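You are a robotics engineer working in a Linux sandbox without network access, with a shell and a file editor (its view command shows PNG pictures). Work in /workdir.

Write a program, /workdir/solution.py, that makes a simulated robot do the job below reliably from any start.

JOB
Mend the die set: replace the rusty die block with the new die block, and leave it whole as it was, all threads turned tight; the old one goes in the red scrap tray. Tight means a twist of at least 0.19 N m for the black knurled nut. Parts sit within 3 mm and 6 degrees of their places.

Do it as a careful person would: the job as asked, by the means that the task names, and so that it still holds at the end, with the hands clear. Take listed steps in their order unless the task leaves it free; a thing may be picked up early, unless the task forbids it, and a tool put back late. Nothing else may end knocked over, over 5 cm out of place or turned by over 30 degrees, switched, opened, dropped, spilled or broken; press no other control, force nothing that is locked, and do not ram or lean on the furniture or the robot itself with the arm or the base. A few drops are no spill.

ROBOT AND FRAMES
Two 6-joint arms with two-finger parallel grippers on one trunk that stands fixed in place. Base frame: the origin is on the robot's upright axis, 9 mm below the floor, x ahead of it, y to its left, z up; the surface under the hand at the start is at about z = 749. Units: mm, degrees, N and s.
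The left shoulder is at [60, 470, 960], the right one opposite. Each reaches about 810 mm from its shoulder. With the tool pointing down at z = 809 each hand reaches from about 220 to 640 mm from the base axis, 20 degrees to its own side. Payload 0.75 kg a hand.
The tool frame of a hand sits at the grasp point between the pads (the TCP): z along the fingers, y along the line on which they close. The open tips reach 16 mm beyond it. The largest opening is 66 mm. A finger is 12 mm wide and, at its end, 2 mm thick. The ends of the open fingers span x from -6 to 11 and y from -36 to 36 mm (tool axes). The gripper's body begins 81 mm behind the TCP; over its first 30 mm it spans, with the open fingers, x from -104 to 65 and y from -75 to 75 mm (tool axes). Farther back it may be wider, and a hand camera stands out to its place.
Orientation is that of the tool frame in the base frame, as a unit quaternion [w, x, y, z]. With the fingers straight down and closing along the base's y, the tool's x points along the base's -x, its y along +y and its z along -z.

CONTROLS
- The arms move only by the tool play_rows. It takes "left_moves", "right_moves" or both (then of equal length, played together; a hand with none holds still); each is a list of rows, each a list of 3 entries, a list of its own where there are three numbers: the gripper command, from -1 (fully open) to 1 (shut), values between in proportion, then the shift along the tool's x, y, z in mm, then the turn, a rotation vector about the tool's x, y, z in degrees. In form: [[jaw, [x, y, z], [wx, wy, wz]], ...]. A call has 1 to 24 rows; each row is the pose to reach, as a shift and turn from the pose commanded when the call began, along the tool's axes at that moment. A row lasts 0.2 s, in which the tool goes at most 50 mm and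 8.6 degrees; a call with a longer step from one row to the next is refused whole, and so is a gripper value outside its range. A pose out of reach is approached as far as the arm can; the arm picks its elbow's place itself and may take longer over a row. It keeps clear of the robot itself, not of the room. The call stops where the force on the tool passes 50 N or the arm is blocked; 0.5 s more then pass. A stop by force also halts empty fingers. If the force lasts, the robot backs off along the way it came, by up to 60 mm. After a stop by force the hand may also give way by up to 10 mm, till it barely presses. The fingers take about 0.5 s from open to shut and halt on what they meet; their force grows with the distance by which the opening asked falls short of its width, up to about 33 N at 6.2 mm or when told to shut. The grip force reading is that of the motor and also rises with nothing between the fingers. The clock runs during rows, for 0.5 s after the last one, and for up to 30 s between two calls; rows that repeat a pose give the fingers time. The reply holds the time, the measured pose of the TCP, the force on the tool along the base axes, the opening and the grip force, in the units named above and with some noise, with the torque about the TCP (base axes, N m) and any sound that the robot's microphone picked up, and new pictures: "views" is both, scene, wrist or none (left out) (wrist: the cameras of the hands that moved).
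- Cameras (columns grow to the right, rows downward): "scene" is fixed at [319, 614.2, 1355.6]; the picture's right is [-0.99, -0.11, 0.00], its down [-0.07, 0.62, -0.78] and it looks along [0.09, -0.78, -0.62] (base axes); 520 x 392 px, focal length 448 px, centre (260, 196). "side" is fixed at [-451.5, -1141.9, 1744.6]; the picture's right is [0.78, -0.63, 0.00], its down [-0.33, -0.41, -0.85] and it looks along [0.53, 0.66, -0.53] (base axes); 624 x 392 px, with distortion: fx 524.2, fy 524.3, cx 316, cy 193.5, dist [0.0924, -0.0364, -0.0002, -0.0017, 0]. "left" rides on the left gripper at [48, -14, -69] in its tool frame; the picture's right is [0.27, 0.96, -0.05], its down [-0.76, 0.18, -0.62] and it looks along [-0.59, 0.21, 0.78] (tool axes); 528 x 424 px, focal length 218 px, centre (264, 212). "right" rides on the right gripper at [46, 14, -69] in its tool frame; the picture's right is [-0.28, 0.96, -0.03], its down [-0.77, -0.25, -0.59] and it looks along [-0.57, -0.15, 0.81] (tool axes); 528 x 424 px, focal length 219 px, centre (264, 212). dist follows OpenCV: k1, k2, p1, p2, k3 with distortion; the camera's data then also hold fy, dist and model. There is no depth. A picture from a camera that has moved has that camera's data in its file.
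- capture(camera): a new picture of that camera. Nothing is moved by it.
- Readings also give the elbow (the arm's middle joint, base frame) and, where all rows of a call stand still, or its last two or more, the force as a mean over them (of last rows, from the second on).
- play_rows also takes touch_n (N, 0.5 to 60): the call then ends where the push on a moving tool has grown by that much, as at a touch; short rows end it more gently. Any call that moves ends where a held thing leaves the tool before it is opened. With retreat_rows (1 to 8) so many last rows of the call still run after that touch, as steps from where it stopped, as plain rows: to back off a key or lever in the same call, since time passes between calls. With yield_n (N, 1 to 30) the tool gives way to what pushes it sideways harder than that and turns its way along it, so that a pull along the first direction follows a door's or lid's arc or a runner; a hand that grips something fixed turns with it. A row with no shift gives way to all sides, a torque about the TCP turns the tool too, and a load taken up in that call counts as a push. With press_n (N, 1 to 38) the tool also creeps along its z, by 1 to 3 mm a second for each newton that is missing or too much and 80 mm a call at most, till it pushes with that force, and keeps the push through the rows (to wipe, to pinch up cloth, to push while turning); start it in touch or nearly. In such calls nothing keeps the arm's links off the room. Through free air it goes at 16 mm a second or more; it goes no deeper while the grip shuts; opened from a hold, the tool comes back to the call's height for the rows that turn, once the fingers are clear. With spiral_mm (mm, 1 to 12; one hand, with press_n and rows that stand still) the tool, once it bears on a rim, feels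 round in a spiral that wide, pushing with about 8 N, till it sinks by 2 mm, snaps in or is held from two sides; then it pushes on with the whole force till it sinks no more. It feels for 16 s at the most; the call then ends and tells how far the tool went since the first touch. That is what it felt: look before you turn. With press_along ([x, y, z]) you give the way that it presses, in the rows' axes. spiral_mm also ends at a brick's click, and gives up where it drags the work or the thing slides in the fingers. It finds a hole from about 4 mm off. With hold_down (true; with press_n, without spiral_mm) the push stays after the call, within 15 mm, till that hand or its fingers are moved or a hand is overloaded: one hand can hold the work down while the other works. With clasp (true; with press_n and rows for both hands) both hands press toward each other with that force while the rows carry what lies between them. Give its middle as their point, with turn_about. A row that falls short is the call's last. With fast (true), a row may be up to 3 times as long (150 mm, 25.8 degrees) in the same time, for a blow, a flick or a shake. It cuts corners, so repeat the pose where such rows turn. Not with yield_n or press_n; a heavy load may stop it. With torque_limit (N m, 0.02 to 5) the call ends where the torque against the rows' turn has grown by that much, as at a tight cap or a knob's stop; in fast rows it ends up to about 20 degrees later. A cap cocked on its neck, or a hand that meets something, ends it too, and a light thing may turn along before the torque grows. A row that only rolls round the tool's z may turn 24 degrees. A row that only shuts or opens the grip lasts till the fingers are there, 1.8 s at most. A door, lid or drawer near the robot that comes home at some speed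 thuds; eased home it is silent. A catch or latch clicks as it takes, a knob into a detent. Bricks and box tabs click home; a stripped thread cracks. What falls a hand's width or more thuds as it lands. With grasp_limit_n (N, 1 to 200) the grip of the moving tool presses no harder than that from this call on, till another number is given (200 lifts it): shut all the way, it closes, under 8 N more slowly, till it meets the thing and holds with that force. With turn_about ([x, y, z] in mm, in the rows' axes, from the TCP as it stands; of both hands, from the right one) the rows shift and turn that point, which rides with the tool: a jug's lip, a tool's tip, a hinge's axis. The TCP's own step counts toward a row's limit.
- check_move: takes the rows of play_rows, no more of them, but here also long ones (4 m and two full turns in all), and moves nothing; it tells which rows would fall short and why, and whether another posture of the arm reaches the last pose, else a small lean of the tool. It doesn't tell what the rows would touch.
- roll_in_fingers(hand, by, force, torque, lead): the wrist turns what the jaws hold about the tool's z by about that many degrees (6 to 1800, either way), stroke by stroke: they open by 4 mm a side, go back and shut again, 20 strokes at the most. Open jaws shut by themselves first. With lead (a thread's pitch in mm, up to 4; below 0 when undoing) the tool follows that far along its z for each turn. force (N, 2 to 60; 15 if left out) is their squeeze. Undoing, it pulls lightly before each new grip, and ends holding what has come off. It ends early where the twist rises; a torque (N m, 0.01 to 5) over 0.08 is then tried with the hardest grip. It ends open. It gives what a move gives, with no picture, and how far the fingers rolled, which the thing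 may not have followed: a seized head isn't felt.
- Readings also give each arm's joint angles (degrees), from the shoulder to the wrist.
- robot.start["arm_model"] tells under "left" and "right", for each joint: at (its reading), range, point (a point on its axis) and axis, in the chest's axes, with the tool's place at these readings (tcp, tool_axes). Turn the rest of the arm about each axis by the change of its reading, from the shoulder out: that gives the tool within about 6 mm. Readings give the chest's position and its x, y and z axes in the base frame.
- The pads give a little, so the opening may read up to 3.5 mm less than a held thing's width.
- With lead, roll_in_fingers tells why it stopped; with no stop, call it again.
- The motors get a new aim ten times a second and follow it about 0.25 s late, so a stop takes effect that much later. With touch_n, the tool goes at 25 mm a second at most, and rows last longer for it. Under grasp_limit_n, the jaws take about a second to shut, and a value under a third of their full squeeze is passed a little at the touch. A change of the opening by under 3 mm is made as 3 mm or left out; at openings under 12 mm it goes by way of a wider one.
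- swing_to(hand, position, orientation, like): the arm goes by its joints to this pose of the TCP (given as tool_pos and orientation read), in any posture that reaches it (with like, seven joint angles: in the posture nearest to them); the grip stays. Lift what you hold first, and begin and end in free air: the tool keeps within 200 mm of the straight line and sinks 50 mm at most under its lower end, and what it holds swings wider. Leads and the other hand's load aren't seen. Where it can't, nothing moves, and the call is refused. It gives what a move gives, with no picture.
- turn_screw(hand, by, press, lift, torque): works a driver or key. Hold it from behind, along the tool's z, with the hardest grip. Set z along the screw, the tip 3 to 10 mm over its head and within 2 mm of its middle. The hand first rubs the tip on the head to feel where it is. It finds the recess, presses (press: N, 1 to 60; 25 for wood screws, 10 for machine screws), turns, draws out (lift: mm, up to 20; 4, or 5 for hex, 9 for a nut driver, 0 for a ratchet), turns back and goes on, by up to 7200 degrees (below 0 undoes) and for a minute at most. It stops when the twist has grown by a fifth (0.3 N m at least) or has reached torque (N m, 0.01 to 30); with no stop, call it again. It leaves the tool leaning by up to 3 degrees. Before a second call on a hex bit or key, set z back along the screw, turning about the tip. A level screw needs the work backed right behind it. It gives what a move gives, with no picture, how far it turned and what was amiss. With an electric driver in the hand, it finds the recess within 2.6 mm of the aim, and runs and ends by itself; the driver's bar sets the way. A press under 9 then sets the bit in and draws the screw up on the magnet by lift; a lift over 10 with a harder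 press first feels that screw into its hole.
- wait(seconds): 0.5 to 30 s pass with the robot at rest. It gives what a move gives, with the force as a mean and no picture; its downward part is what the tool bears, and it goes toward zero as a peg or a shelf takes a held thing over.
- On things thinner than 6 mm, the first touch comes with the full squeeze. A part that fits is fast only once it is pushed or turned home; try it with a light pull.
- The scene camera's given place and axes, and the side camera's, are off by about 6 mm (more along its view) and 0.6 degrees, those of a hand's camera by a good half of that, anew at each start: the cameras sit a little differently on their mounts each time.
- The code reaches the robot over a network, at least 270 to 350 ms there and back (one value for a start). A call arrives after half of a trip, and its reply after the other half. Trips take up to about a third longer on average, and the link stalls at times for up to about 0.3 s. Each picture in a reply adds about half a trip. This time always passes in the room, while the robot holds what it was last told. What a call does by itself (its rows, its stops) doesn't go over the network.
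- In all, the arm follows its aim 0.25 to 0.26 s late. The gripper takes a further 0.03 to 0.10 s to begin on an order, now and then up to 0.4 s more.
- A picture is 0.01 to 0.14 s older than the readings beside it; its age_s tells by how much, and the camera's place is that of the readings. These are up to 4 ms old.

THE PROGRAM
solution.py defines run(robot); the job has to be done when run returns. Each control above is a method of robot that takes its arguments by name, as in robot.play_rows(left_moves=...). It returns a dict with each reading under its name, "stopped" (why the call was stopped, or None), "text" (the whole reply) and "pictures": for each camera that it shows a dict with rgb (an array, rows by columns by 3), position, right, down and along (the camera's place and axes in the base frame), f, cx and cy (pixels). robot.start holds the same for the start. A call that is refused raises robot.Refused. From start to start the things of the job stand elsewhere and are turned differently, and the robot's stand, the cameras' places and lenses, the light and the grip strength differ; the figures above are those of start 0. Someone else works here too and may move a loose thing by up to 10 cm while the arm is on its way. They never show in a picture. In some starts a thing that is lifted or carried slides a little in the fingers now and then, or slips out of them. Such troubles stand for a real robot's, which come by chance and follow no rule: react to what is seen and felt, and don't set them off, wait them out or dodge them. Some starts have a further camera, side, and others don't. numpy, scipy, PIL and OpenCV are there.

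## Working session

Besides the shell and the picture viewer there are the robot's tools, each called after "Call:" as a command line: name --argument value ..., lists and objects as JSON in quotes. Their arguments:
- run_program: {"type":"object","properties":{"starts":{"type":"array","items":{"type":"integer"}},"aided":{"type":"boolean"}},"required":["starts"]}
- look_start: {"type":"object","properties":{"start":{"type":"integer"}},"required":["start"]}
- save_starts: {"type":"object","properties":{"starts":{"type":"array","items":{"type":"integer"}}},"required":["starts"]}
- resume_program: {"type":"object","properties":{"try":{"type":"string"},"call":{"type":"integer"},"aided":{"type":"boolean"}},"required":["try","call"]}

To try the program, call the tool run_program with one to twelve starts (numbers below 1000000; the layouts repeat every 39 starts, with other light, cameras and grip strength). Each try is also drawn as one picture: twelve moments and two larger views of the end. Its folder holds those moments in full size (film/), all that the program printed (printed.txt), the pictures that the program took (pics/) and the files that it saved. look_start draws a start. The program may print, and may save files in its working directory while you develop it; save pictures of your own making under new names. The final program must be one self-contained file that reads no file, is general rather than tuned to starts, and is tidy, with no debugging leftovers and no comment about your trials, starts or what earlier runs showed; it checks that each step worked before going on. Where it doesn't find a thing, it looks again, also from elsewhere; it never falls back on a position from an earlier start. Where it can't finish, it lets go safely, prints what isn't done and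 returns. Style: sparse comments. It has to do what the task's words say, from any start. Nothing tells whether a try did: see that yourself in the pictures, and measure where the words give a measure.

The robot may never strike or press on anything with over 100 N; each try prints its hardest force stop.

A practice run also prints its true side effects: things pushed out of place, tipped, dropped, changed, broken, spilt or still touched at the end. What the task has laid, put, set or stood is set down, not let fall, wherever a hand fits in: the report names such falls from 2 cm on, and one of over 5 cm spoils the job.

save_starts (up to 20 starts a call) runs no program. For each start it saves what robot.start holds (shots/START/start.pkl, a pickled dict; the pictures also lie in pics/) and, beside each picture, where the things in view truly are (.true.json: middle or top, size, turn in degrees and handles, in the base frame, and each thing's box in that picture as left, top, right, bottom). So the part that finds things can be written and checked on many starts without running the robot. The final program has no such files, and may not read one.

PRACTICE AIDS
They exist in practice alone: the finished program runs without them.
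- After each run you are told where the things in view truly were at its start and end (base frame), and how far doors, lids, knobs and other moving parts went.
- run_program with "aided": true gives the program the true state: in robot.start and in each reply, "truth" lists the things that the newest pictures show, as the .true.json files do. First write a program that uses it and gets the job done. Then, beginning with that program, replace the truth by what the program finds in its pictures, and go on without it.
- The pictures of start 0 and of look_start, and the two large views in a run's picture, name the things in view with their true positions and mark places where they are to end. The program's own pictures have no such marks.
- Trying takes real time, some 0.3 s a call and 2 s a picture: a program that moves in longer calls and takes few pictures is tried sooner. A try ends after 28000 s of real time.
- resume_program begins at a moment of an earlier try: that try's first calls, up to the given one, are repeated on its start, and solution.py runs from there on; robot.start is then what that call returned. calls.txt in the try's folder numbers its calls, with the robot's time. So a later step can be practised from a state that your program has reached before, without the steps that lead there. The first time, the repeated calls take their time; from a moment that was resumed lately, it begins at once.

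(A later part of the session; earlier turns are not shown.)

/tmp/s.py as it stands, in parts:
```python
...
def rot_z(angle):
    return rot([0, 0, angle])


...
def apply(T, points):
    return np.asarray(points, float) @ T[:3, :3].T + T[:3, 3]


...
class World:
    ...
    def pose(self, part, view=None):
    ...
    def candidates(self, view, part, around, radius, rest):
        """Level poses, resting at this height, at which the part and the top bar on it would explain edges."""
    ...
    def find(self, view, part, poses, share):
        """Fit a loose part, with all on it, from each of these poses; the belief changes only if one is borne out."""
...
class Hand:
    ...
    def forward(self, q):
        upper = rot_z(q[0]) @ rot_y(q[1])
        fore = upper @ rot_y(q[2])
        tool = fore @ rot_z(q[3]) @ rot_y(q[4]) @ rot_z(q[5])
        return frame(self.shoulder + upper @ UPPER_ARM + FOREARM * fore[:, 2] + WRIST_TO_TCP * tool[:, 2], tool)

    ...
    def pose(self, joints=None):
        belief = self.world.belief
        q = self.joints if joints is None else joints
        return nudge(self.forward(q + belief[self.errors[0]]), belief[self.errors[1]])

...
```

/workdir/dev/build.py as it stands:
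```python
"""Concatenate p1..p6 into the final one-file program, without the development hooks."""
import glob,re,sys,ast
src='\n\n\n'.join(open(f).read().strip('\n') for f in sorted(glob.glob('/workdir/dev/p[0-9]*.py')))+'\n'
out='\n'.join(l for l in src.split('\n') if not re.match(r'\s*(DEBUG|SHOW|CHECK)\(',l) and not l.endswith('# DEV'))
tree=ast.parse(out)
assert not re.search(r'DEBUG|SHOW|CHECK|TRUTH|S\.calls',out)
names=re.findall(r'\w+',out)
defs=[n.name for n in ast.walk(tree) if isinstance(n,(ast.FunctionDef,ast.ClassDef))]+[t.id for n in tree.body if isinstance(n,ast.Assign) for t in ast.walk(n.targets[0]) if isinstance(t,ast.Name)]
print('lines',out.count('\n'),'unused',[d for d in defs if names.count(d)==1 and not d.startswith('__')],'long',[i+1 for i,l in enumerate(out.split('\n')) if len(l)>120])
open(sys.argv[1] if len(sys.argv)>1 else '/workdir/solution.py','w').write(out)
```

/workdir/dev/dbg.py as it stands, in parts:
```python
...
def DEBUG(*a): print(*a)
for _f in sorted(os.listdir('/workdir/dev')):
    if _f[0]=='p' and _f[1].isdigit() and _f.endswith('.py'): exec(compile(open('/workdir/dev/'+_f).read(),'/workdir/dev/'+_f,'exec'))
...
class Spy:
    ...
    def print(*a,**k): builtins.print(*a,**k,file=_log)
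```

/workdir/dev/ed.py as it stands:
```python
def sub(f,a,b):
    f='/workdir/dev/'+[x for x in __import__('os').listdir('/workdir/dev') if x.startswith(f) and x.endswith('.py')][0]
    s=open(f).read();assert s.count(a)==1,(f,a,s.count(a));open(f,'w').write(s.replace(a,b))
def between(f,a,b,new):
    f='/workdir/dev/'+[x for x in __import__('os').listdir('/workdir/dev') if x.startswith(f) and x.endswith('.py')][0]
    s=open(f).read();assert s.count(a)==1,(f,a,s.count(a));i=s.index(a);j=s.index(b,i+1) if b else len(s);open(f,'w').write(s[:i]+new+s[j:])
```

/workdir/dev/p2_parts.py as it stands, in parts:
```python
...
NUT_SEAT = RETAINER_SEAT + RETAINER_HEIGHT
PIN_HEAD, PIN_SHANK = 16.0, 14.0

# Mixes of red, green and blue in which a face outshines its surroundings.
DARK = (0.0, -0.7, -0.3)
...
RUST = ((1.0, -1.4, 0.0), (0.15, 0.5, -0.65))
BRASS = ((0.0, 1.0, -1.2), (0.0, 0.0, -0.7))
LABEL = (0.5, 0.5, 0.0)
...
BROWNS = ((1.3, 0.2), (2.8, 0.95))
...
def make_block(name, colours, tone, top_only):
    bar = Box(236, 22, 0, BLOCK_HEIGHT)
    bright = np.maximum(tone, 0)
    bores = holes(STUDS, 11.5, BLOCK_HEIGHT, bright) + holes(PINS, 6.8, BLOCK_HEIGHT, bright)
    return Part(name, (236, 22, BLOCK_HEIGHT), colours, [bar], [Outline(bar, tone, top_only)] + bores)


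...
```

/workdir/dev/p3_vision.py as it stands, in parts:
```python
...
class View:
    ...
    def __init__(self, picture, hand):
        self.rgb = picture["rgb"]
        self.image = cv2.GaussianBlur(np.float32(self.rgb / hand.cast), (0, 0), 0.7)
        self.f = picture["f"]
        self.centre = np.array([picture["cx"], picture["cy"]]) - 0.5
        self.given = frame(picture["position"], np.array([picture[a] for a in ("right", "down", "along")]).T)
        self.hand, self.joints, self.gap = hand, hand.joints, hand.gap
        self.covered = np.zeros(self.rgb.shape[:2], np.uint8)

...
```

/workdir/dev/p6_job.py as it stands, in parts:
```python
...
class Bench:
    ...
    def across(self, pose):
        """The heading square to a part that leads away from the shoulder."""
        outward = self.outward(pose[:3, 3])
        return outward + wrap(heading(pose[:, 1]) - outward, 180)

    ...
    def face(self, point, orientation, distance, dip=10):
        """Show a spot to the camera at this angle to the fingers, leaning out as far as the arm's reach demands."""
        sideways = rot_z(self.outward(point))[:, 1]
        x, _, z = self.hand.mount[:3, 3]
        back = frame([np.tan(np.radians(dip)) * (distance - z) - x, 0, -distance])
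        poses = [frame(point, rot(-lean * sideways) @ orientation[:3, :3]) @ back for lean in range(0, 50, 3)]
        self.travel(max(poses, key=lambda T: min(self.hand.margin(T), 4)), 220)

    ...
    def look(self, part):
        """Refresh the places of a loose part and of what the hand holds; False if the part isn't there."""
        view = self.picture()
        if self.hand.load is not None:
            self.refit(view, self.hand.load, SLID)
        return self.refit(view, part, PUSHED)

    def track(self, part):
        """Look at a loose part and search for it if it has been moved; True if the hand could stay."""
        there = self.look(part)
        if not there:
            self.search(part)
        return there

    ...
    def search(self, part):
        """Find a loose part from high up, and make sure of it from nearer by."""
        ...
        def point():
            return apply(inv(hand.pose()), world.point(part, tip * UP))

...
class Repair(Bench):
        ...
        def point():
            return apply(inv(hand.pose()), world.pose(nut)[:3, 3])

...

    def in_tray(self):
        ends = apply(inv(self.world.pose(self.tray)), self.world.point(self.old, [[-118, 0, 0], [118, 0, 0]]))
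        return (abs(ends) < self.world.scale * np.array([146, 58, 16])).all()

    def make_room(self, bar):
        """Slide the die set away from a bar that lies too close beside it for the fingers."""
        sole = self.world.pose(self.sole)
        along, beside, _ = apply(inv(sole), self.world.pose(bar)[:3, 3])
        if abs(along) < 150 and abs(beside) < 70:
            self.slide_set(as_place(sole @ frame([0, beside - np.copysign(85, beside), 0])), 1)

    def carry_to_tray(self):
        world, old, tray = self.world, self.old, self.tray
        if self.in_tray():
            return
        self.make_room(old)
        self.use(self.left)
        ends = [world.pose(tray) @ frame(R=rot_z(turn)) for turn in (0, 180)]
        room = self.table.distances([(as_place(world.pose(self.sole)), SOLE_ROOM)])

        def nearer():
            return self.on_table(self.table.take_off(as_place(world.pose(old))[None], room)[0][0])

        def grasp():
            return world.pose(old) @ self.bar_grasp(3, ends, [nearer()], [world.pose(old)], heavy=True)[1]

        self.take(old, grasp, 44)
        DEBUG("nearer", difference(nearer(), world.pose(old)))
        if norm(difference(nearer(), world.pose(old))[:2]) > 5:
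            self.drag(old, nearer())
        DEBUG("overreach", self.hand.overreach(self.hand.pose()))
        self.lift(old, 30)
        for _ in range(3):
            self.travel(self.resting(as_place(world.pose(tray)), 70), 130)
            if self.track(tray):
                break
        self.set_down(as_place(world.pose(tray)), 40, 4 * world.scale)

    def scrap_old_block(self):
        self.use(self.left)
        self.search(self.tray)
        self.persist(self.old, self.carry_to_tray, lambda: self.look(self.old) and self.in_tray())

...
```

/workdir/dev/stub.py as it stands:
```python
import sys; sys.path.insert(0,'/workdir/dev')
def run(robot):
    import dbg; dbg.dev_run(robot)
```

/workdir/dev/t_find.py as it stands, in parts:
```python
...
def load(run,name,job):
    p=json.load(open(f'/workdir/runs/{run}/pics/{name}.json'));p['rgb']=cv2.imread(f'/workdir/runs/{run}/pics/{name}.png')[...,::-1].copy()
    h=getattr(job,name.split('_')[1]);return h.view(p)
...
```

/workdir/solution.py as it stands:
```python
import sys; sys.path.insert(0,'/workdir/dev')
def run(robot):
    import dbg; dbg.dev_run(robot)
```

```bash
cd /workdir/dev && cat > /tmp/e.py <<'E'
from ed import *
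sub('p2','BRASS = ((','RUST_ON_RED = (-0.5, 1.6, -0.7)\nBRASS = ((')
between('p6','    def in_tray(self','    def make_room(self','''    def lies_in_tray(self):
        """Whether the old block shows within the tray, against whose red its edges have another tone."""
        world, old, tray = self.world, self.old, self.tray
        self.face(world.pose(tray)[:3, 3], rot_z(self.across(world.pose(tray))) @ DOWN, 150)
        self.track(tray)
        view, usual = self.views[-1], old.outlines
        old.outlines = make_block(old.name, BROWNS, RUST_ON_RED, True).outlines
        found = world.find(view, old, world.candidates(view, old, world.pose(tray)[:2, 3], 60, TRAY_FLOOR), 0.4)
        old.outlines = usual
        ends = apply(inv(world.pose(tray)), world.point(old, [[-118, 0, 0], [118, 0, 0]]))
        DEBUG("tray", found, ends.ravel())
        return found and (abs(ends) < world.scale * np.array([146, 58, 18])).all()

''')
sub('p6','''        if self.in_tray():
            return
''','')
sub('p6','lambda: self.look(self.old) and self.in_tray())','self.lies_in_tray)')
sub('p6','40, 4 * world.scale)','40, TRAY_FLOOR * world.scale)')
sub('p2','PIN_HEAD, PIN_SHANK = 16.0, 14.0\n','PIN_HEAD, PIN_SHANK = 16.0, 14.0\nTRAY_FLOOR = 4.0\n')
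E
PYTHONPATH=. python /tmp/e.py; grep -n -A8 "def make_tray" p2_parts.py; cd ..; cat > /tmp/tt.py <<'E'
import sys,glob,json,pickle;sys.path.insert(0,'/workdir/dev')
import dbg;from dbg import *
from multiprocessing import Pool
def one(ck):
    d=ck.rsplit('/',1)[0];job,_=pickle.load(open(ck,'rb'));w=job.world;h=job.left
    best=None
    for j in sorted(glob.glob(d+'/pics/*_left.json')):
        p=json.load(open(j));e=norm(np.array(p['position'])-(h.forward(h.joints)@h.given_mount)[:3,3])
        if best is None or e<best[0]:best=(e,j,p)
    e,j,p=best;p['rgb']=cv2.imread(j[:-4]+'png')[...,::-1]
    v=h.view(p);out=[];dbg.DEBUG=lambda *a:out.append(a[-2:])
    job.old.outlines=make_block('x',BROWNS,RUST_ON_RED,True).outlines
    f=w.find(v,job.old,w.candidates(v,job.old,w.pose(job.tray)[:2,3],60,TRAY_FLOOR),0.4)
    ends=apply(inv(w.pose(job.tray)),w.point(job.old,[[-118,0,0],[118,0,0]]))
    return (out[-1][1] if out else -1,d[5:],round(e,1),f,out[-1:] and out[-1][0],ends.ravel().round())
with Pool(4) as P: r=sorted(P.map(one,sorted(glob.glob('runs/03[58]*/ck_scrap_old_block.pkl')+glob.glob('runs/04*/ck_scrap_old_block.pkl'))),key=lambda a:a[0])
print(len(r))
for a in r[:6]+r[-2:]:print(*a)
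print(np.abs([a[-1] for a in r]).max(0))
E
python /tmp/tt.py
```

```text
91:def make_tray():
92-    shell = Box(290, 130, 0, 35)
93-    return Part("scrap tray", (290, 130, 35), REDS, [], [Outline(shell, RED, off=0.5)])
94-
95-
54
63 041_start420 0.0 True ['135/150 x60/69'] [-105.    3.    6.  117.    6.   15.]
67 038_start237 0.0 True ['139/150 x59/69'] [ 107.   -4.    6. -120.   -6.   14.]
69 043_start420 0.0 True ['141/151 x65/69'] [-117.   -6.   14.  105.   -3.    6.]
71 042_start428 0.0 True ['151/170 x83/83'] [-123.    1.    4.  122.    3.    6.]
71 043_start437 0.0 True ['143/150 x63/69'] [ 119.    4.    5. -119.    5.    5.]
72 035_start221 0.0 True ['144/150 x69/69'] [-109.    6.    5.  115.    6.    7.]
103 043_start412 0.0 True ['192/192 x92/92'] [-114.    3.    4.  108.    2.    5.]
104 041_start412 0.0 True ['193/193 x92/92'] [-110.   -1.    4.  113.   -3.    4.]
[129.   6.  14. 128.   6.  15.]
```

```bash
cd /workdir && ls runs/044_start590 runs/044_start590/film; grep -vE "s (play_rows|capture)$" runs/044_start590/calls.txt runs/044_start593/calls.txt | head; python - <<'E'
import glob,re,collections,numpy as np
C=collections.defaultdict(list)
for f in glob.glob('/workdir/runs/04[1235]*/trace.txt'):
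    for l in open(f):
        m=re.search(r' F \[(.*?)\] M \[.*?\] (\S+)',l)
        if m:
            F=np.linalg.norm([float(x) for x in m[1].split(',')])
            if F>36: C[m[2]].append((round(F),f[14:26],l.split()[0]))
for k,v in C.items(): print(k,len(v),sorted(v)[::-1][:4])
E
```

```text
runs/044_start590:
calls.txt
film
film.png
pics
printed.txt
solution.py

runs/044_start590/film:
00_0s.png
01_49s.png
02_90s.png
03_133s.png
04_188s.png
05_266s.png
06_332s.png
07_459s.png
08_630s.png
09_776s.png
10_910s.png
11_1010s.png
follow<drag<slide_set<put_set_back 7 [(45, '041_start414', '621'), (42, '041_start406', '804'), (41, '041_start406', '824'), (40, '041_start406', '761')]
```

```bash
cd /workdir && printf 'def run(robot):\n    print(robot.start["stopped"], robot.start["time"], robot.start["right_tool_pos"], robot.start["left_tool_pos"])\n' > solution.py; for s in 590 593; do grep capture runs/044_start$s/calls.txt | awk '{print $1}' > /tmp/a; ls runs/044_start$s/pics/*.png | grep -v /000_ | sed 's/.*_//;s/.png//' | cut -c1 > /tmp/b; paste -d '' /tmp/a /tmp/b | tr '\n' ' ' | awk '{for(i=1;i<=10;i++)printf $i" ";printf "... ";for(i=NF-20;i<=NF;i++)printf $i" ";print ""}'; done
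```

```text
3r 5r 7r 9r 11r 13r 15r 17r 19r 21r ... 386r 410r 430r 454r 457r 465r 478r 485r 493r 513r 537r 553r 556l 558l 560l 562l 565l 567l 570l 587l 593l 
3r 5r 7r 9r 11r 13r 15r 18l 20l 22l ... 515r 539r 561r 590r 593r 617r 625r 634r 641r 651r 671r 691r 714r 741r 744l 746l 749l 765l 771l 775l 798l 
```

Call:
resume_program --try "044_start590" --call 345

```text
start 590: the program ran to its end; ended at 600 s after 0 calls; force stops 0; side effects: the hand isn't clear of ds nut1; picture: runs/046_start590/film.png
truly, at the start (base frame, mm): die set sole middle [424.0, -142.0, 775.0], turned -43.0 degrees; new die block middle [379.0, -473.0, 766.0], turned -151.0 degrees; punch pin middle [341.0, -64.0, 773.0], turned -43.0 degrees; punch pin middle [424.0, -142.0, 773.0], turned -43.0 degrees; punch pin middle [507.0, -219.0, 773.0], turned -43.0 degrees; blue retainer middle [424.0, -142.0, 794.0], turned -43.0 degrees; black knurled nut middle [382.0, -103.0, 807.0], turned 119.0 degrees; black knurled nut middle [465.0, -180.0, 807.0], turned -43.0 degrees; rusty die block middle [424.0, -142.0, 764.0], turned -43.0 degrees; red scrap tray top [514.0, 181.0, 750.0], turned -85.0 degrees; red scrap tray middle [514.0, 181.0, 764.0], turned -85.0 degrees; spares board middle [452.0, -547.0, 757.0], turned -80.0 degrees; die set leaflet middle [724.0, -174.0, 878.0], turned -93.0 degrees
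truly, at the end (base frame, mm): die set sole middle [423.0, -142.0, 775.0], turned -43.0 degrees; new die block middle [424.0, -142.0, 764.0], turned -44.0 degrees; punch pin middle [424.0, -142.0, 773.0], turned 118.0 degrees; punch pin middle [506.0, -220.0, 773.0], turned 100.0 degrees; blue retainer middle [424.0, -142.0, 794.0], turned -43.0 degrees; black knurled nut middle [289.0, -217.0, 754.0], turned 35.0 degrees; black knurled nut middle [355.0, -289.0, 754.0], turned 168.0 degrees; rusty die block middle [454.0, -47.0, 754.0], turned 130.0 degrees; red scrap tray top [514.0, 181.0, 750.0], turned -85.0 degrees; spares board middle [452.0, -547.0, 757.0], turned -80.0 degrees; red scrap tray middle [514.0, 181.0, 764.0], turned -85.0 degrees; die set leaflet middle [724.0, -174.0, 878.0], turned -93.0 degrees
None 599.5 [289.2, -210.6, 765.4] [326.9, 424.8, 1045.7]
```

```bash
cd /workdir && python - <<'E'
import glob,json
c=[l.split()[0] for l in open('runs/044_start590/calls.txt') if 'capture' in l]
p=[f for f in sorted(glob.glob('runs/044_start590/pics/*.json')) if '/000_' not in f]
print('; '.join(f"{a}:{f.split('/')[-1][:3]} {[round(x) for x in json.load(open(f))['position']]}".replace(', ',',') for a,f in zip(c,p)))
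E
```

```text
3:003 [341,-164,1187]; 5:006 [380,-165,1038]; 7:009 [420,-172,972]; 9:012 [403,-117,950]; 11:014 [212,-162,1200]; 13:017 [344,-160,1188]; 15:019 [209,-160,1192]; 17:022 [347,-403,1193]; 19:025 [370,-427,1048]; 21:028 [392,-147,965]; 24:032 [410,-58,926]; 35:046 [405,-60,894]; 43:056 [405,-58,895]; 51:066 [405,-57,896]; 63:080 [406,-57,898]; 81:103 [498,-148,920]; 94:118 [499,-145,892]; 102:127 [499,-146,892]; 111:138 [498,-144,893]; 119:147 [499,-144,893]; 127:156 [498,-145,894]; 148:179 [402,-96,915]; 152:183 [405,-95,901]; 163:195 [390,-86,877]; 171:204 [394,-85,902]; 183:218 [364,-395,897]; 187:222 [350,-371,876]; 191:226 [431,-468,885]; 203:239 [403,-96,910]; 205:241 [403,-97,900]; 213:250 [402,-96,885]; 224:262 [404,-98,900]; 228:266 [472,-146,888]; 238:277 [296,-90,891]; 240:279 [294,-91,880]; 252:292 [295,-90,906]; 256:296 [403,-67,886]; 268:308 [371,-160,886]; 270:311 [370,-160,875]; 281:322 [371,-160,901]; 285:326 [330,4,880]; 301:343 [444,-231,883]; 303:345 [442,-232,870]; 311:354 [442,-232,896]; 315:358 [356,-163,874]; 327:371 [402,-95,908]; 329:373 [403,-95,896]; 337:381 [403,-96,921]; 341:385 [244,-231,872]; 353:398 [336,-122,910]; 366:412 [427,-106,890]; 376:422 [428,-104,893]; 386:433 [427,-103,893]; 410:458 [428,-103,893]; 430:478 [427,-102,892]; 454:503 [336,-130,931]; 457:506 [306,-294,874]; 465:515 [414,-191,913]; 478:528 [509,-195,892]; 485:536 [508,-195,891]; 493:544 [509,-194,892]; 513:564 [508,-193,892]; 537:589 [509,-193,892]; 553:606 [448,-229,934]; 556:609 [254,-11,1132]; 558:611 [387,7,996]; 560:613 [346,-48,924]; 562:615 [415,-75,940]; 565:619 [344,162,1190]; 567:621 [492,229,1037]; 570:624 [387,-2,854]; 587:641 [435,150,882]; 593:647 [433,147,860]
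```

Call:
resume_program --try "044_start590" --call 587

```text
start 590: the program ran to its end; ended at 998 s after 0 calls; force stops 0; side effects: ds old is still touched; picture: runs/047_start590/film.png
truly, at the start (base frame, mm): die set sole middle [424.0, -142.0, 775.0], turned -43.0 degrees; new die block middle [379.0, -473.0, 766.0], turned -151.0 degrees; punch pin middle [341.0, -64.0, 773.0], turned -43.0 degrees; punch pin middle [424.0, -142.0, 773.0], turned -43.0 degrees; punch pin middle [507.0, -219.0, 773.0], turned -43.0 degrees; blue retainer middle [424.0, -142.0, 794.0], turned -43.0 degrees; black knurled nut middle [382.0, -103.0, 807.0], turned 119.0 degrees; black knurled nut middle [465.0, -180.0, 807.0], turned -43.0 degrees; rusty die block middle [424.0, -142.0, 764.0], turned -43.0 degrees; red scrap tray top [514.0, 181.0, 750.0], turned -85.0 degrees; red scrap tray middle [514.0, 181.0, 764.0], turned -85.0 degrees; spares board middle [452.0, -547.0, 757.0], turned -80.0 degrees; die set leaflet middle [724.0, -174.0, 878.0], turned -93.0 degrees
truly, at the end (base frame, mm): die set sole middle [422.0, -144.0, 775.0], turned -44.0 degrees; new die block middle [422.0, -144.0, 764.0], turned -44.0 degrees; punch pin middle [340.0, -65.0, 773.0], turned 153.0 degrees; punch pin middle [422.0, -143.0, 773.0], turned 124.0 degrees; blue retainer middle [422.0, -144.0, 794.0], turned -44.0 degrees; black knurled nut middle [381.0, -104.0, 807.0], turned 45.0 degrees; black knurled nut middle [463.0, -183.0, 807.0], turned 174.0 degrees; rusty die block middle [516.0, 180.0, 825.0], turned -175.0 degrees; red scrap tray top [514.0, 181.0, 750.0], turned -85.0 degrees; red scrap tray middle [514.0, 181.0,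 764.0], turned -85.0 degrees; spares board middle [452.0, -547.0, 757.0], turned -80.0 degrees; die set leaflet middle [724.0, -174.0, 878.0], turned -93.0 degrees
None 998.1 [333.2, -418.7, 1043.4] [508.5, 175.3, 842.9]
```

```bash
cd /workdir && awk '$1>=570 && $1<=593 {printf "%s:%.1f%s ", $1, $2-t, ($4=="capture"?"c":"")} {t=$2}' runs/044_start590/calls.txt; echo; awk '$1>=554' runs/045_start590/trace.txt | sed -E 's/q \[.*sag \[[^]]*\]//; s/M \[[^]]*\]//' | cut -c1-150
```

```text
570:0.4c 571:2.2 572:1.3 573:1.3 574:1.2 575:1.3 576:1.3 577:1.6 578:4.3 579:1.4 580:1.0 581:1.7 582:1.4 583:2.5 584:2.6 585:1.7 586:1.4 587:0.4c 588:1.7 589:1.7 590:1.1 591:1.6 592:1.7 593:0.4c 
554 l n3 j-0.3 p [444.3 -45.2 804.8]  g 44.0 0.2 F [1.8, -2.3, 3.1]  follow<move<go<travel
556 l n6 j-0.3 p [442.8 -45.5 768. ]  g 44.0 0.2 F [4.2, -3.5, 3.9]  follow<move<settle<take
557 l n2 j-0.3 p [441.6 -46.2 766.2]  g 44.0 0.1 F [7.5, -12.4, -1.5]  follow<aim<settle<take
558 l n3 j1.0 p [441.4 -46.2 766.1]  g 23.0 32.8 F [-1.5, 3.0, 0.4]  grip<take<carry_to_tray<persist
559 l n17 j1.0 p [355.8  39.5 765.1]  g 23.0 32.9 F [7.7, -11.7, -6.4]  follow<drag<carry_to_tray<persist
560 l n3 j1.0 p [355.6  39.4 765. ]  g 23.0 32.7 F [4.0, -5.2, -0.1]  follow<drag<carry_to_tray<persist
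561 l n1 j1.0 p [355.6  39.6 765. ]  g 23.0 33.1 F [4.6, -5.7, 0.0]  follow<relax<drag<carry_to_tray
562 l n4 j1.0 p [354.6  40.9 784.4]  g 23.0 32.9 F [4.1, -5.8, -14.3]  follow<move<lift<carry_to_tray
563 l n3 j1.0 p [356.   39.8 797. ]  g 23.0 32.8 F [4.0, -4.3, -13.8]  follow<move<go<lift
564 l n8 j1.0 p [357.   42.5 869.5]  g 23.0 32.6 F [0.0, 2.1, -13.6]  follow<move<go<travel
565 l n8 j1.0 p [449.5 173.3 877.2]  g 23.0 32.8 F [-9.6, 9.7, -5.4]  follow<move<go<travel
566 l n4 j1.0 p [508.  174.8 871.1]  g 23.0 32.7 F [-12.6, 10.9, -4.1]  follow<move<go<travel
567 l n3 j1.0 p [511.  172.  836.9]  g 23.0 33.0 F [2.5, -3.4, 0.4]  follow<move<go<travel
569 l n3 j1.0 p [509.3 173.8 793.9]  g 23.0 32.7 F [4.3, -3.2, -0.6]  follow<move<go<travel
570 l n5 j1.0 p [507.5 174.9 769.7]  g 23.0 32.6 F [-1.3, 0.5, 2.5]  follow<move<set_down<carry_to_tray
571 l n1 j1.0 p [507.4 174.9 769.7]  g 23.0 33.0 F [0.3, -0.3, 1.0]  follow<relax<let_go<set_down
572 l n3 j-0.2 p [506.7 174.4 769.2]  g 40.2 0.1 F [0.4, 0.1, -1.4]  grip<let_go<set_down<carry_to_tray
573 l n4 j-0.2 p [504.8 175.9 810.9]  g 40.2 0.1 F [-3.3, 2.3, -7.6]  follow<move<let_go<set_down
575 l n3 j-0.2 p [503.3 177.7 854.5]  g 40.2 0.0 F [-1.9, 1.4, -7.5]  follow<move<go<travel
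576 l n10 j-0.2 p [ 331.7  426.6 1046.8]  g 40.2 0.0 F [1.7, -1.5, -5.8]  follow<move<go<travel
```

```bash
cd /workdir && cp dev/stub.py solution.py
```

```text
(no output)
```

Call:
run_program --starts '[592,629,632,634,635,636,637,638,639,641,642,643]'

```text
start 592: the program ran to its end; ended at 1037 s after 628 calls; force stops 0; side effects: none; picture: runs/048_start592/film.png
truly, at the start (base frame, mm): die set sole middle [452.0, -51.0, 773.0], turned -110.0 degrees; new die block middle [503.0, -389.0, 764.0], turned 133.0 degrees; punch pin middle [485.0, 43.0, 771.0], turned -110.0 degrees; punch pin middle [452.0, -51.0, 771.0], turned -110.0 degrees; punch pin middle [418.0, -145.0, 771.0], turned -110.0 degrees; blue retainer middle [452.0, -51.0, 790.0], turned -110.0 degrees; black knurled nut middle [469.0, -4.0, 801.0], turned -1.0 degrees; black knurled nut middle [435.0, -98.0, 801.0], turned -25.0 degrees; rusty die block middle [452.0, -51.0, 763.0], turned -110.0 degrees; red scrap tray top [545.0, 234.0, 750.0], turned -82.0 degrees; spares board middle [424.0, -454.0, 757.0], turned -106.0 degrees; red scrap tray middle [545.0, 234.0, 763.0], turned -82.0 degrees; die set leaflet middle [733.0, -100.0, 879.0], turned -92.0 degrees
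truly, at the end (base frame, mm): die set sole middle [449.0, -51.0, 773.0], turned -110.0 degrees; new die block middle [449.0, -51.0, 763.0], turned -110.0 degrees; punch pin middle [482.0, 43.0, 771.0], turned -91.0 degrees; punch pin middle [449.0, -51.0, 771.0], turned -111.0 degrees; punch pin middle [415.0, -145.0, 771.0], turned -122.0 degrees; blue retainer middle [448.0, -51.0, 790.0], turned -110.0 degrees; black knurled nut middle [465.0, -4.0, 801.0], turned -29.0 degrees; black knurled nut middle [432.0, -98.0, 801.0], turned -42.0 degrees; rusty die block middle [545.0, 231.0, 757.0], turned 8.0 degrees; red scrap tray top [545.0, 234.0, 751.0], turned -82.0 degrees; spares board middle [424.0, -454.0, 757.0], turned -106.0 degrees; red scrap tray middle [545.0, 234.0, 763.0], turned -82.0 degrees

start 629: the program ran to its end; ended at 944 s after 572 calls; force stops 0; side effects: none; picture: runs/048_start629/film.png
truly, at the start (base frame, mm): die set sole middle [424.0, -141.0, 775.0], turned -43.0 degrees; new die block middle [379.0, -473.0, 766.0], turned -151.0 degrees; blue retainer middle [424.0, -141.0, 794.0], turned -43.0 degrees; black knurled nut middle [382.0, -103.0, 807.0], turned 119.0 degrees; black knurled nut middle [465.0, -180.0, 807.0], turned -43.0 degrees; rusty die block middle [424.0, -141.0, 764.0], turned -43.0 degrees; red scrap tray top [514.0, 181.0, 750.0], turned -85.0 degrees; red scrap tray middle [514.0, 181.0, 764.0], turned -85.0 degrees; die set leaflet middle [724.0, -174.0, 878.0], turned -93.0 degrees; spares board middle [452.0, -547.0, 757.0], turned -80.0 degrees
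truly, at the end (base frame, mm): die set sole middle [414.0, -148.0, 775.0], turned -42.0 degrees; new die block middle [414.0, -149.0, 764.0], turned -41.0 degrees; punch pin middle [414.0, -149.0, 773.0], turned -44.0 degrees; punch pin middle [500.0, -224.0, 773.0], turned -44.0 degrees; blue retainer middle [415.0, -148.0, 794.0], turned -42.0 degrees; black knurled nut middle [372.0, -110.0, 807.0], turned 39.0 degrees; black knurled nut middle [457.0, -186.0, 807.0], turned 179.0 degrees; rusty die block middle [517.0, 178.0, 758.0], turned 5.0 degrees; red scrap tray top [514.0, 181.0, 750.0], turned -85.0 degrees; spares board middle [452.0, -547.0, 757.0], turned -80.0 degrees; red scrap tray middle [514.0, 181.0, 764.0], turned -85.0 degrees

start 632: the program ran to its end; ended at 1179 s after 702 calls; force stops 0; side effects: none; picture: runs/048_start632/film.png
truly, at the start (base frame, mm): die set sole middle [440.0, 32.0, 778.0], turned -40.0 degrees; new die block middle [447.0, -297.0, 770.0], turned 11.0 degrees; punch pin middle [356.0, 102.0, 776.0], turned -40.0 degrees; punch pin middle [440.0, 32.0, 776.0], turned -40.0 degrees; punch pin middle [524.0, -38.0, 776.0], turned -40.0 degrees; blue retainer middle [440.0, 32.0, 796.0], turned -40.0 degrees; black knurled nut middle [398.0, 67.0, 808.0], turned -40.0 degrees; black knurled nut middle [482.0, -3.0, 808.0], turned -40.0 degrees; rusty die block middle [440.0, 32.0, 767.0], turned -40.0 degrees; red scrap tray top [457.0, 306.0, 753.0], turned -109.0 degrees; red scrap tray middle [457.0, 306.0, 767.0], turned -109.0 degrees; spares board middle [421.0, -350.0, 760.0], turned -83.0 degrees; die set leaflet middle [710.0, -47.0, 882.0], turned -85.0 degrees
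truly, at the end (base frame, mm): die set sole middle [446.0, 30.0, 778.0], turned -42.0 degrees; new die block middle [446.0, 30.0, 767.0], turned -42.0 degrees; punch pin middle [364.0, 102.0, 776.0], turned -37.0 degrees; punch pin middle [446.0, 30.0, 776.0], turned -40.0 degrees; punch pin middle [527.0, -43.0, 776.0], turned -46.0 degrees; blue retainer middle [445.0, 30.0, 796.0], turned -42.0 degrees; black knurled nut middle [405.0, 66.0, 808.0], turned 41.0 degrees; black knurled nut middle [486.0, -6.0, 808.0], turned 31.0 degrees; rusty die block middle [457.0, 302.0, 761.0], turned -20.0 degrees; spares board middle [421.0, -350.0, 760.0], turned -83.0 degrees; red scrap tray middle [457.0, 306.0, 767.0], turned -109.0 degrees

start 634: the program ran to its end; ended at 1106 s after 676 calls; force stops 0; side effects: none; picture: runs/048_start634/film.png
truly, at the start (base frame, mm): die set sole middle [366.0, 122.0, 766.0], turned -77.0 degrees; new die block middle [432.0, -184.0, 751.0], turned 161.0 degrees; punch pin middle [390.0, 19.0, 764.0], turned -77.0 degrees; blue retainer middle [366.0, 122.0, 784.0], turned -77.0 degrees; black knurled nut middle [354.0, 174.0, 796.0], turned -174.0 degrees; black knurled nut middle [378.0, 71.0, 797.0], turned 112.0 degrees; rusty die block middle [366.0, 122.0, 755.0], turned -77.0 degrees; red scrap tray top [393.0, 371.0, 742.0], turned -89.0 degrees; red scrap tray middle [393.0, 371.0, 755.0], turned -89.0 degrees; die set leaflet middle [641.0, 68.0, 871.0], turned -87.0 degrees
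truly, at the end (base frame, mm): die set sole middle [365.0, 117.0, 766.0], turned -77.0 degrees; new die block middle [365.0, 117.0, 755.0], turned -77.0 degrees; punch pin middle [388.0, 14.0, 764.0], turned -13.0 degrees; blue retainer middle [365.0, 118.0, 784.0], turned -77.0 degrees; black knurled nut middle [353.0, 169.0, 795.0], turned 112.0 degrees; black knurled nut middle [377.0, 66.0, 795.0], turned 83.0 degrees; rusty die block middle [393.0, 366.0, 750.0], turned 0.0 degrees; red scrap tray top [395.0, 369.0, 742.0], turned -89.0 degrees; red scrap tray middle [395.0, 369.0, 755.0], turned -89.0 degrees; spares board middle [529.0, -343.0, 749.0], turned -112.0 degrees

start 635: the program ran to its end; ended at 1154 s after 712 calls; force stops 0; side effects: none; picture: runs/048_start635/film.png
truly, at the start (base frame, mm): die set sole middle [471.0, -155.0, 776.0], turned -167.0 degrees; new die block middle [495.0, -456.0, 767.0], turned 5.0 degrees; punch pin middle [572.0, -132.0, 774.0], turned -167.0 degrees; punch pin middle [471.0, -155.0, 774.0], turned -167.0 degrees; punch pin middle [370.0, -178.0, 774.0], turned -167.0 degrees; blue retainer middle [471.0, -155.0, 793.0], turned -167.0 degrees; black knurled nut middle [522.0, -143.0, 805.0], turned -167.0 degrees; black knurled nut middle [421.0, -166.0, 805.0], turned -88.0 degrees; rusty die block middle [471.0, -155.0, 766.0], turned -167.0 degrees; red scrap tray top [599.0, 126.0, 753.0], turned -95.0 degrees; spares board middle [512.0, -526.0, 759.0], turned -112.0 degrees; red scrap tray middle [599.0, 126.0, 766.0], turned -95.0 degrees; die set leaflet middle [736.0, -199.0, 882.0], turned -100.0 degrees
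truly, at the end (base frame, mm): die set sole middle [472.0, -161.0, 776.0], turned -168.0 degrees; new die block middle [472.0, -161.0, 766.0], turned -168.0 degrees; punch pin middle [573.0, -139.0, 774.0], turned 118.0 degrees; punch pin middle [472.0, -162.0, 774.0], turned 129.0 degrees; punch pin middle [371.0, -184.0, 774.0], turned 126.0 degrees; blue retainer middle [472.0, -161.0, 793.0], turned -168.0 degrees; black knurled nut middle [523.0, -150.0, 805.0], turned -10.0 degrees; black knurled nut middle [422.0, -172.0, 805.0], turned 86.0 degrees; rusty die block middle [600.0, 125.0, 760.0], turned 175.0 degrees; red scrap tray top [599.0, 126.0, 753.0], turned -95.0 degrees; spares board middle [512.0, -526.0, 759.0], turned -112.0 degrees

start 636: the program ran to its end; ended at 1051 s after 630 calls; force stops 0; side effects: none; picture: runs/048_start636/film.png
truly, at the start (base frame, mm): die set sole middle [491.0, -71.0, 775.0], turned -85.0 degrees; new die block middle [470.0, -276.0, 767.0], turned -175.0 degrees; punch pin middle [491.0, -71.0, 773.0], turned -85.0 degrees; blue retainer middle [491.0, -71.0, 793.0], turned -85.0 degrees; black knurled nut middle [486.0, -16.0, 806.0], turned -85.0 degrees; black knurled nut middle [496.0, -126.0, 806.0], turned -85.0 degrees; rusty die block middle [491.0, -71.0, 764.0], turned -85.0 degrees; red scrap tray top [382.0, 322.0, 750.0], turned -78.0 degrees; red scrap tray middle [382.0, 322.0, 764.0], turned -78.0 degrees; spares board middle [471.0, -358.0, 757.0], turned -85.0 degrees; die set leaflet middle [715.0, -5.0, 879.0], turned -88.0 degrees
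truly, at the end (base frame, mm): die set sole middle [503.0, -82.0, 775.0], turned -85.0 degrees; new die block middle [502.0, -82.0, 764.0], turned -85.0 degrees; punch pin middle [492.0, 28.0, 773.0], turned -135.0 degrees; punch pin middle [502.0, -82.0, 773.0], turned -88.0 degrees; blue retainer middle [503.0, -81.0, 793.0], turned -85.0 degrees; black knurled nut middle [498.0, -27.0, 806.0], turned -168.0 degrees; black knurled nut middle [508.0, -137.0, 806.0], turned -173.0 degrees; rusty die block middle [384.0, 320.0, 758.0], turned -168.0 degrees; red scrap tray top [382.0, 322.0, 750.0], turned -78.0 degrees; red scrap tray middle [382.0, 322.0, 764.0], turned -78.0 degrees; spares board middle [471.0, -358.0, 757.0], turned -85.0 degrees

start 637: the program ran to its end; ended at 1127 s after 663 calls; force stops 0; side effects: none; picture: runs/048_start637/film.png
truly, at the start (base frame, mm): die set sole middle [372.0, -103.0, 769.0], turned -81.0 degrees; new die block middle [505.0, -433.0, 760.0], turned -17.0 degrees; punch pin middle [388.0, -204.0, 767.0], turned -81.0 degrees; blue retainer middle [372.0, -103.0, 786.0], turned -81.0 degrees; black knurled nut middle [363.0, -52.0, 797.0], turned -81.0 degrees; black knurled nut middle [380.0, -154.0, 798.0], turned -37.0 degrees; rusty die block middle [372.0, -103.0, 759.0], turned -81.0 degrees; red scrap tray top [505.0, 260.0, 746.0], turned -107.0 degrees; red scrap tray middle [505.0, 260.0, 759.0], turned -107.0 degrees; spares board middle [454.0, -465.0, 752.0], turned -88.0 degrees; die set leaflet middle [704.0, -121.0, 875.0], turned -89.0 degrees
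truly, at the end (base frame, mm): die set sole middle [377.0, -106.0, 769.0], turned -84.0 degrees; new die block middle [377.0, -106.0, 759.0], turned -83.0 degrees; punch pin middle [388.0, -208.0, 767.0], turned -83.0 degrees; blue retainer middle [377.0, -106.0, 786.0], turned -84.0 degrees; black knurled nut middle [371.0, -55.0, 797.0], turned 164.0 degrees; black knurled nut middle [383.0, -157.0, 797.0], turned -22.0 degrees; rusty die block middle [502.0, 256.0, 753.0], turned -17.0 degrees; red scrap tray top [505.0, 260.0, 746.0], turned -107.0 degrees; spares board middle [454.0, -465.0, 752.0], turned -88.0 degrees; red scrap tray middle [505.0, 260.0, 759.0], turned -107.0 degrees

start 638: the program ran to its end; ended at 1228 s after 743 calls; force stops 0; side effects: none; picture: runs/048_start638/film.png
truly, at the start (base frame, mm): die set sole middle [395.0, 36.0, 775.0], turned -99.0 degrees; new die block middle [484.0, -288.0, 767.0], turned -37.0 degrees; blue retainer middle [395.0, 36.0, 793.0], turned -99.0 degrees; black knurled nut middle [403.0, 88.0, 806.0], turned 56.0 degrees; black knurled nut middle [388.0, -15.0, 804.0], turned -99.0 degrees; rusty die block middle [395.0, 36.0, 765.0], turned -99.0 degrees; red scrap tray top [440.0, 288.0, 752.0], turned -92.0 degrees; red scrap tray middle [440.0, 288.0, 765.0], turned -92.0 degrees; spares board middle [419.0, -314.0, 758.0], turned -85.0 degrees
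truly, at the end (base frame, mm): die set sole middle [396.0, 40.0, 775.0], turned -98.0 degrees; new die block middle [396.0, 39.0, 765.0], turned -98.0 degrees; punch pin middle [382.0, -64.0, 773.0], turned -59.0 degrees; blue retainer middle [396.0, 40.0, 793.0], turned -98.0 degrees; black knurled nut middle [403.0, 91.0, 804.0], turned -52.0 degrees; black knurled nut middle [389.0, -12.0, 804.0], turned 22.0 degrees; rusty die block middle [440.0, 287.0, 759.0], turned -2.0 degrees; red scrap tray top [440.0, 288.0, 752.0], turned -92.0 degrees; spares board middle [419.0, -314.0, 758.0], turned -85.0 degrees; red scrap tray middle [440.0, 288.0, 765.0], turned -92.0 degrees

start 639: the program ran to its end; ended at 1174 s after 705 calls; force stops 0; side effects: none; picture: runs/048_start639/film.png
truly, at the start (base frame, mm): die set sole middle [441.0, 32.0, 763.0], turned -122.0 degrees; new die block middle [426.0, -234.0, 743.0], turned -175.0 degrees; punch pin middle [496.0, 120.0, 761.0], turned -122.0 degrees; punch pin middle [441.0, 32.0, 761.0], turned -122.0 degrees; punch pin middle [385.0, -56.0, 761.0], turned -122.0 degrees; blue retainer middle [441.0, 32.0, 780.0], turned -122.0 degrees; black knurled nut middle [468.0, 76.0, 792.0], turned 94.0 degrees; black knurled nut middle [413.0, -12.0, 792.0], turned -122.0 degrees; rusty die block middle [441.0, 32.0, 753.0], turned -122.0 degrees; red scrap tray top [422.0, 352.0, 740.0], turned -102.0 degrees; red scrap tray middle [422.0, 352.0, 753.0], turned -102.0 degrees; die set leaflet middle [705.0, -67.0, 868.0], turned -91.0 degrees
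truly, at the end (base frame, mm): die set sole middle [440.0, 33.0, 763.0], turned -122.0 degrees; new die block middle [439.0, 33.0, 753.0], turned -122.0 degrees; punch pin middle [495.0, 121.0, 761.0], turned -127.0 degrees; punch pin middle [439.0, 34.0, 761.0], turned -138.0 degrees; punch pin middle [384.0, -55.0, 761.0], turned -123.0 degrees; blue retainer middle [439.0, 33.0, 780.0], turned -122.0 degrees; black knurled nut middle [467.0, 77.0, 792.0], turned 49.0 degrees; black knurled nut middle [412.0, -11.0, 792.0], turned 161.0 degrees; rusty die block middle [421.0, 347.0, 747.0], turned 168.0 degrees; red scrap tray top [422.0, 352.0, 740.0], turned -102.0 degrees; spares board middle [367.0, -437.0, 746.0], turned -112.0 degrees; red scrap tray middle [422.0, 352.0, 753.0], turned -102.0 degrees

start 641: the program ran to its end; ended at 1165 s after 680 calls; force stops 0; side effects: none; picture: runs/048_start641/film.png
truly, at the start (base frame, mm): die set sole middle [456.0, -34.0, 759.0], turned -95.0 degrees; new die block middle [425.0, -247.0, 752.0], turned 12.0 degrees; punch pin middle [466.0, 67.0, 757.0], turned -95.0 degrees; punch pin middle [456.0, -34.0, 757.0], turned -95.0 degrees; punch pin middle [447.0, -135.0, 757.0], turned -95.0 degrees; blue retainer middle [456.0, -34.0, 776.0], turned -95.0 degrees; black knurled nut middle [461.0, 16.0, 789.0], turned -6.0 degrees; black knurled nut middle [452.0, -85.0, 787.0], turned -95.0 degrees; rusty die block middle [456.0, -34.0, 749.0], turned -95.0 degrees; red scrap tray top [468.0, 299.0, 737.0], turned -81.0 degrees; red scrap tray middle [468.0, 299.0, 749.0], turned -81.0 degrees; die set leaflet middle [740.0, 60.0, 865.0], turned -89.0 degrees
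truly, at the end (base frame, mm): die set sole middle [454.0, -34.0, 759.0], turned -95.0 degrees; new die block middle [454.0, -34.0, 749.0], turned -95.0 degrees; punch pin middle [463.0, 67.0, 757.0], turned -92.0 degrees; punch pin middle [445.0, -135.0, 757.0], turned -26.0 degrees; blue retainer middle [455.0, -34.0, 776.0], turned -95.0 degrees; black knurled nut middle [459.0, 16.0, 787.0], turned 26.0 degrees; black knurled nut middle [450.0, -85.0, 787.0], turned 160.0 degrees; rusty die block middle [468.0, 297.0, 744.0], turned 9.0 degrees; red scrap tray top [468.0, 299.0, 737.0], turned -81.0 degrees; red scrap tray middle [468.0, 299.0, 749.0], turned -81.0 degrees; spares board middle [495.0, -325.0, 743.0], turned -91.0 degrees

start 642: the program ran to its end; ended at 1192 s after 749 calls; force stops 0; side effects: none; picture: runs/048_start642/film.png
truly, at the start (base frame, mm): die set sole middle [371.0, -17.0, 776.0], turned -104.0 degrees; new die block middle [397.0, -332.0, 767.0], turned 149.0 degrees; punch pin middle [399.0, 93.0, 774.0], turned -104.0 degrees; punch pin middle [371.0, -17.0, 774.0], turned -104.0 degrees; punch pin middle [344.0, -128.0, 774.0], turned -104.0 degrees; blue retainer middle [371.0, -17.0, 795.0], turned -104.0 degrees; black knurled nut middle [385.0, 38.0, 809.0], turned -60.0 degrees; black knurled nut middle [357.0, -73.0, 810.0], turned -139.0 degrees; rusty die block middle [371.0, -17.0, 765.0], turned -104.0 degrees; red scrap tray top [541.0, 238.0, 751.0], turned -99.0 degrees; red scrap tray middle [541.0, 238.0, 765.0], turned -99.0 degrees; die set leaflet middle [661.0, -169.0, 879.0], turned -94.0 degrees; spares board middle [334.0, -397.0, 758.0], turned -96.0 degrees
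truly, at the end (base frame, mm): die set sole middle [370.0, -19.0, 776.0], turned -104.0 degrees; new die block middle [370.0, -19.0, 765.0], turned -104.0 degrees; punch pin middle [396.0, 92.0, 774.0], turned -110.0 degrees; punch pin middle [370.0, -19.0, 774.0], turned -120.0 degrees; punch pin middle [343.0, -129.0, 774.0], turned -120.0 degrees; blue retainer middle [369.0, -19.0, 795.0], turned -104.0 degrees; black knurled nut middle [383.0, 36.0, 808.0], turned -59.0 degrees; black knurled nut middle [356.0, -74.0, 808.0], turned -82.0 degrees; rusty die block middle [543.0, 237.0, 759.0], turned -9.0 degrees; red scrap tray top [541.0, 238.0, 751.0], turned -99.0 degrees; spares board middle [334.0, -398.0, 758.0], turned -96.0 degrees; red scrap tray middle [541.0, 238.0, 765.0], turned -99.0 degrees

start 643: the program ran to its end; ended at 1125 s after 670 calls; force stops 0; side effects: none; picture: runs/048_start643/film.png
truly, at the start (base frame, mm): die set sole middle [415.0, -158.0, 762.0], turned -122.0 degrees; new die block middle [335.0, -404.0, 755.0], turned 175.0 degrees; punch pin middle [471.0, -70.0, 760.0], turned -122.0 degrees; punch pin middle [415.0, -158.0, 760.0], turned -122.0 degrees; punch pin middle [359.0, -246.0, 760.0], turned -122.0 degrees; blue retainer middle [415.0, -158.0, 780.0], turned -122.0 degrees; black knurled nut middle [443.0, -114.0, 792.0], turned -124.0 degrees; black knurled nut middle [387.0, -202.0, 793.0], turned -56.0 degrees; rusty die block middle [415.0, -158.0, 752.0], turned -122.0 degrees; red scrap tray top [444.0, 220.0, 739.0], turned -84.0 degrees; red scrap tray middle [444.0, 220.0, 752.0], turned -84.0 degrees; spares board middle [415.0, -493.0, 746.0], turned -87.0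 degrees; die set leaflet middle [702.0, -104.0, 868.0], turned -90.0 degrees
truly, at the end (base frame, mm): die set sole middle [417.0, -161.0, 762.0], turned -123.0 degrees; new die block middle [417.0, -161.0, 752.0], turned -123.0 degrees; punch pin middle [473.0, -74.0, 760.0], turned -125.0 degrees; punch pin middle [417.0, -161.0, 760.0], turned -74.0 degrees; punch pin middle [360.0, -248.0, 760.0], turned -131.0 degrees; blue retainer middle [416.0, -160.0, 780.0], turned -123.0 degrees; black knurled nut middle [445.0, -117.0, 791.0], turned 21.0 degrees; black knurled nut middle [388.0, -204.0, 791.0], turned 108.0 degrees; rusty die block middle [444.0, 220.0, 746.0], turned -174.0 degrees; red scrap tray top [444.0, 220.0, 739.0], turned -84.0 degrees; spares board middle [415.0, -493.0, 746.0], turned -87.0 degrees; red scrap tray middle [444.0, 220.0, 752.0], turned -84.0 degrees
```

```bash
cd /workdir && python dev/build.py; python dev/summ.py 048 160 | grep -v '^start' | cut -c1-170; grep -h -B1 "^tray" runs/048*/log.txt | grep -v '^--' | cut -c1-100 | paste - - | sed 's/cand rusty die block//'
```

```text
lines 1855 unused ['run'] long []
      571:FOUND die set [12, -5, 0, 0, 0, 6]
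      009:FOUND die set [-9, 12, -1, 0, 0, 3]
      017:FOUND die set [-9, 2, -3, 0, 0, -3]; 499:SITS nut None 44 67 True 
      574:FOUND die set [-2, -11, 0, 0, 0, -1]
      474:SITS nut None 49 67 True ; 605:FOUND die set [-10, -2, 0, 0, 0, 1]
      487:LOW; 681:TEXT 692 stopped in row 4 (left hand): the held thing left; 681:STOP; 681:DROPPED
      505:LOST die; 505:FOUND die set [-6, 13, 0, 0, 0, -17]; 639:FOUND die set [-1, -9, 0, 0, 0, 2]; 656:LOST rusty; 656:FOUND rusty die block [-6, 10, 0, 0, 0, -8]
      480:SITS nut None 50 67 True ; 620:TEXT 630 stopped in row 6 (left hand): the held thing left; 620:STOP; 620:DROPPED
      354:TEXT 359 stopped in row 3 (right hand): the held thing left; 354:STOP; 354:DROPPED; 363:SITS retainer None 1 53 False ; 365:SITS retainer 0 7 149 False ; 36
      214:LOST new; 214:FOUND new die block [-27, 64, -12, 0, 5, 3]; 614:FOUND die set [-8, 2, 0, 0, 0, 0]
 [542. 234.] -172 ['238/238 x120/120'] 131	tray True [ 108.8    -3.19    4.41 -108.94   -2.79    4.4 ]
 [513. 176.] 6 ['238/238 x120/120'] 131	tray True [ 121.46    3.56    5.22 -127.06    2.77    5.43]
 [466. 305.] -20 ['238/238 x120/120'] 131	tray True [ 117.85    3.12    4.51 -120.39    2.96    5.15]
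 [398. 370.] 180 ['238/238 x120/120'] 131	tray True [ 114.15   -4.01    4.59 -116.95   -3.17    5.03]
 [600. 127.] 174 ['238/238 x120/120'] 131	tray True [-114.34    1.1     4.62  112.11    1.04    4.48]
 [378. 323.] -168 ['238/238 x120/120'] 131	tray True [ 121.37   -1.99    4.95 -119.19   -2.67    4.77]
 [508. 254.] 162 ['233/238 x120/120'] 126	tray True [-110.62    4.09    4.25  113.66    4.62    4.3 ]
   f698 scrap:152/155(x56/58) 	tray False [ 44.73  98.86  30.46   6.06 323.03  35.18]
 [442. 282.] 178 ['238/238 x120/120'] 131	tray True [-113.81    1.04    4.9   113.68    0.54    4.84]
 [420. 346.] -12 ['236/238 x120/120'] 129	tray True [-114.09   -4.91    4.29  113.29   -5.47    5.1 ]
   f635 scrap:110/116(x45/48) 	tray False [-187.61 -145.     93.49 -130.49 -358.95   97.99]
 [475. 299.] -172 ['238/238 x120/120'] 131	tray True [ 110.08   -2.1     4.25 -111.32   -2.9     4.65]
 [543. 225.] 170 ['238/238 x120/120'] 131	tray True [ 126.32   -1.29    5.33 -122.5    -0.56    5.07]
 [439. 222.] 6 ['238/238 x120/120'] 131	tray True [ 113.88   -0.03    4.69 -113.49   -0.02    4.92]
```

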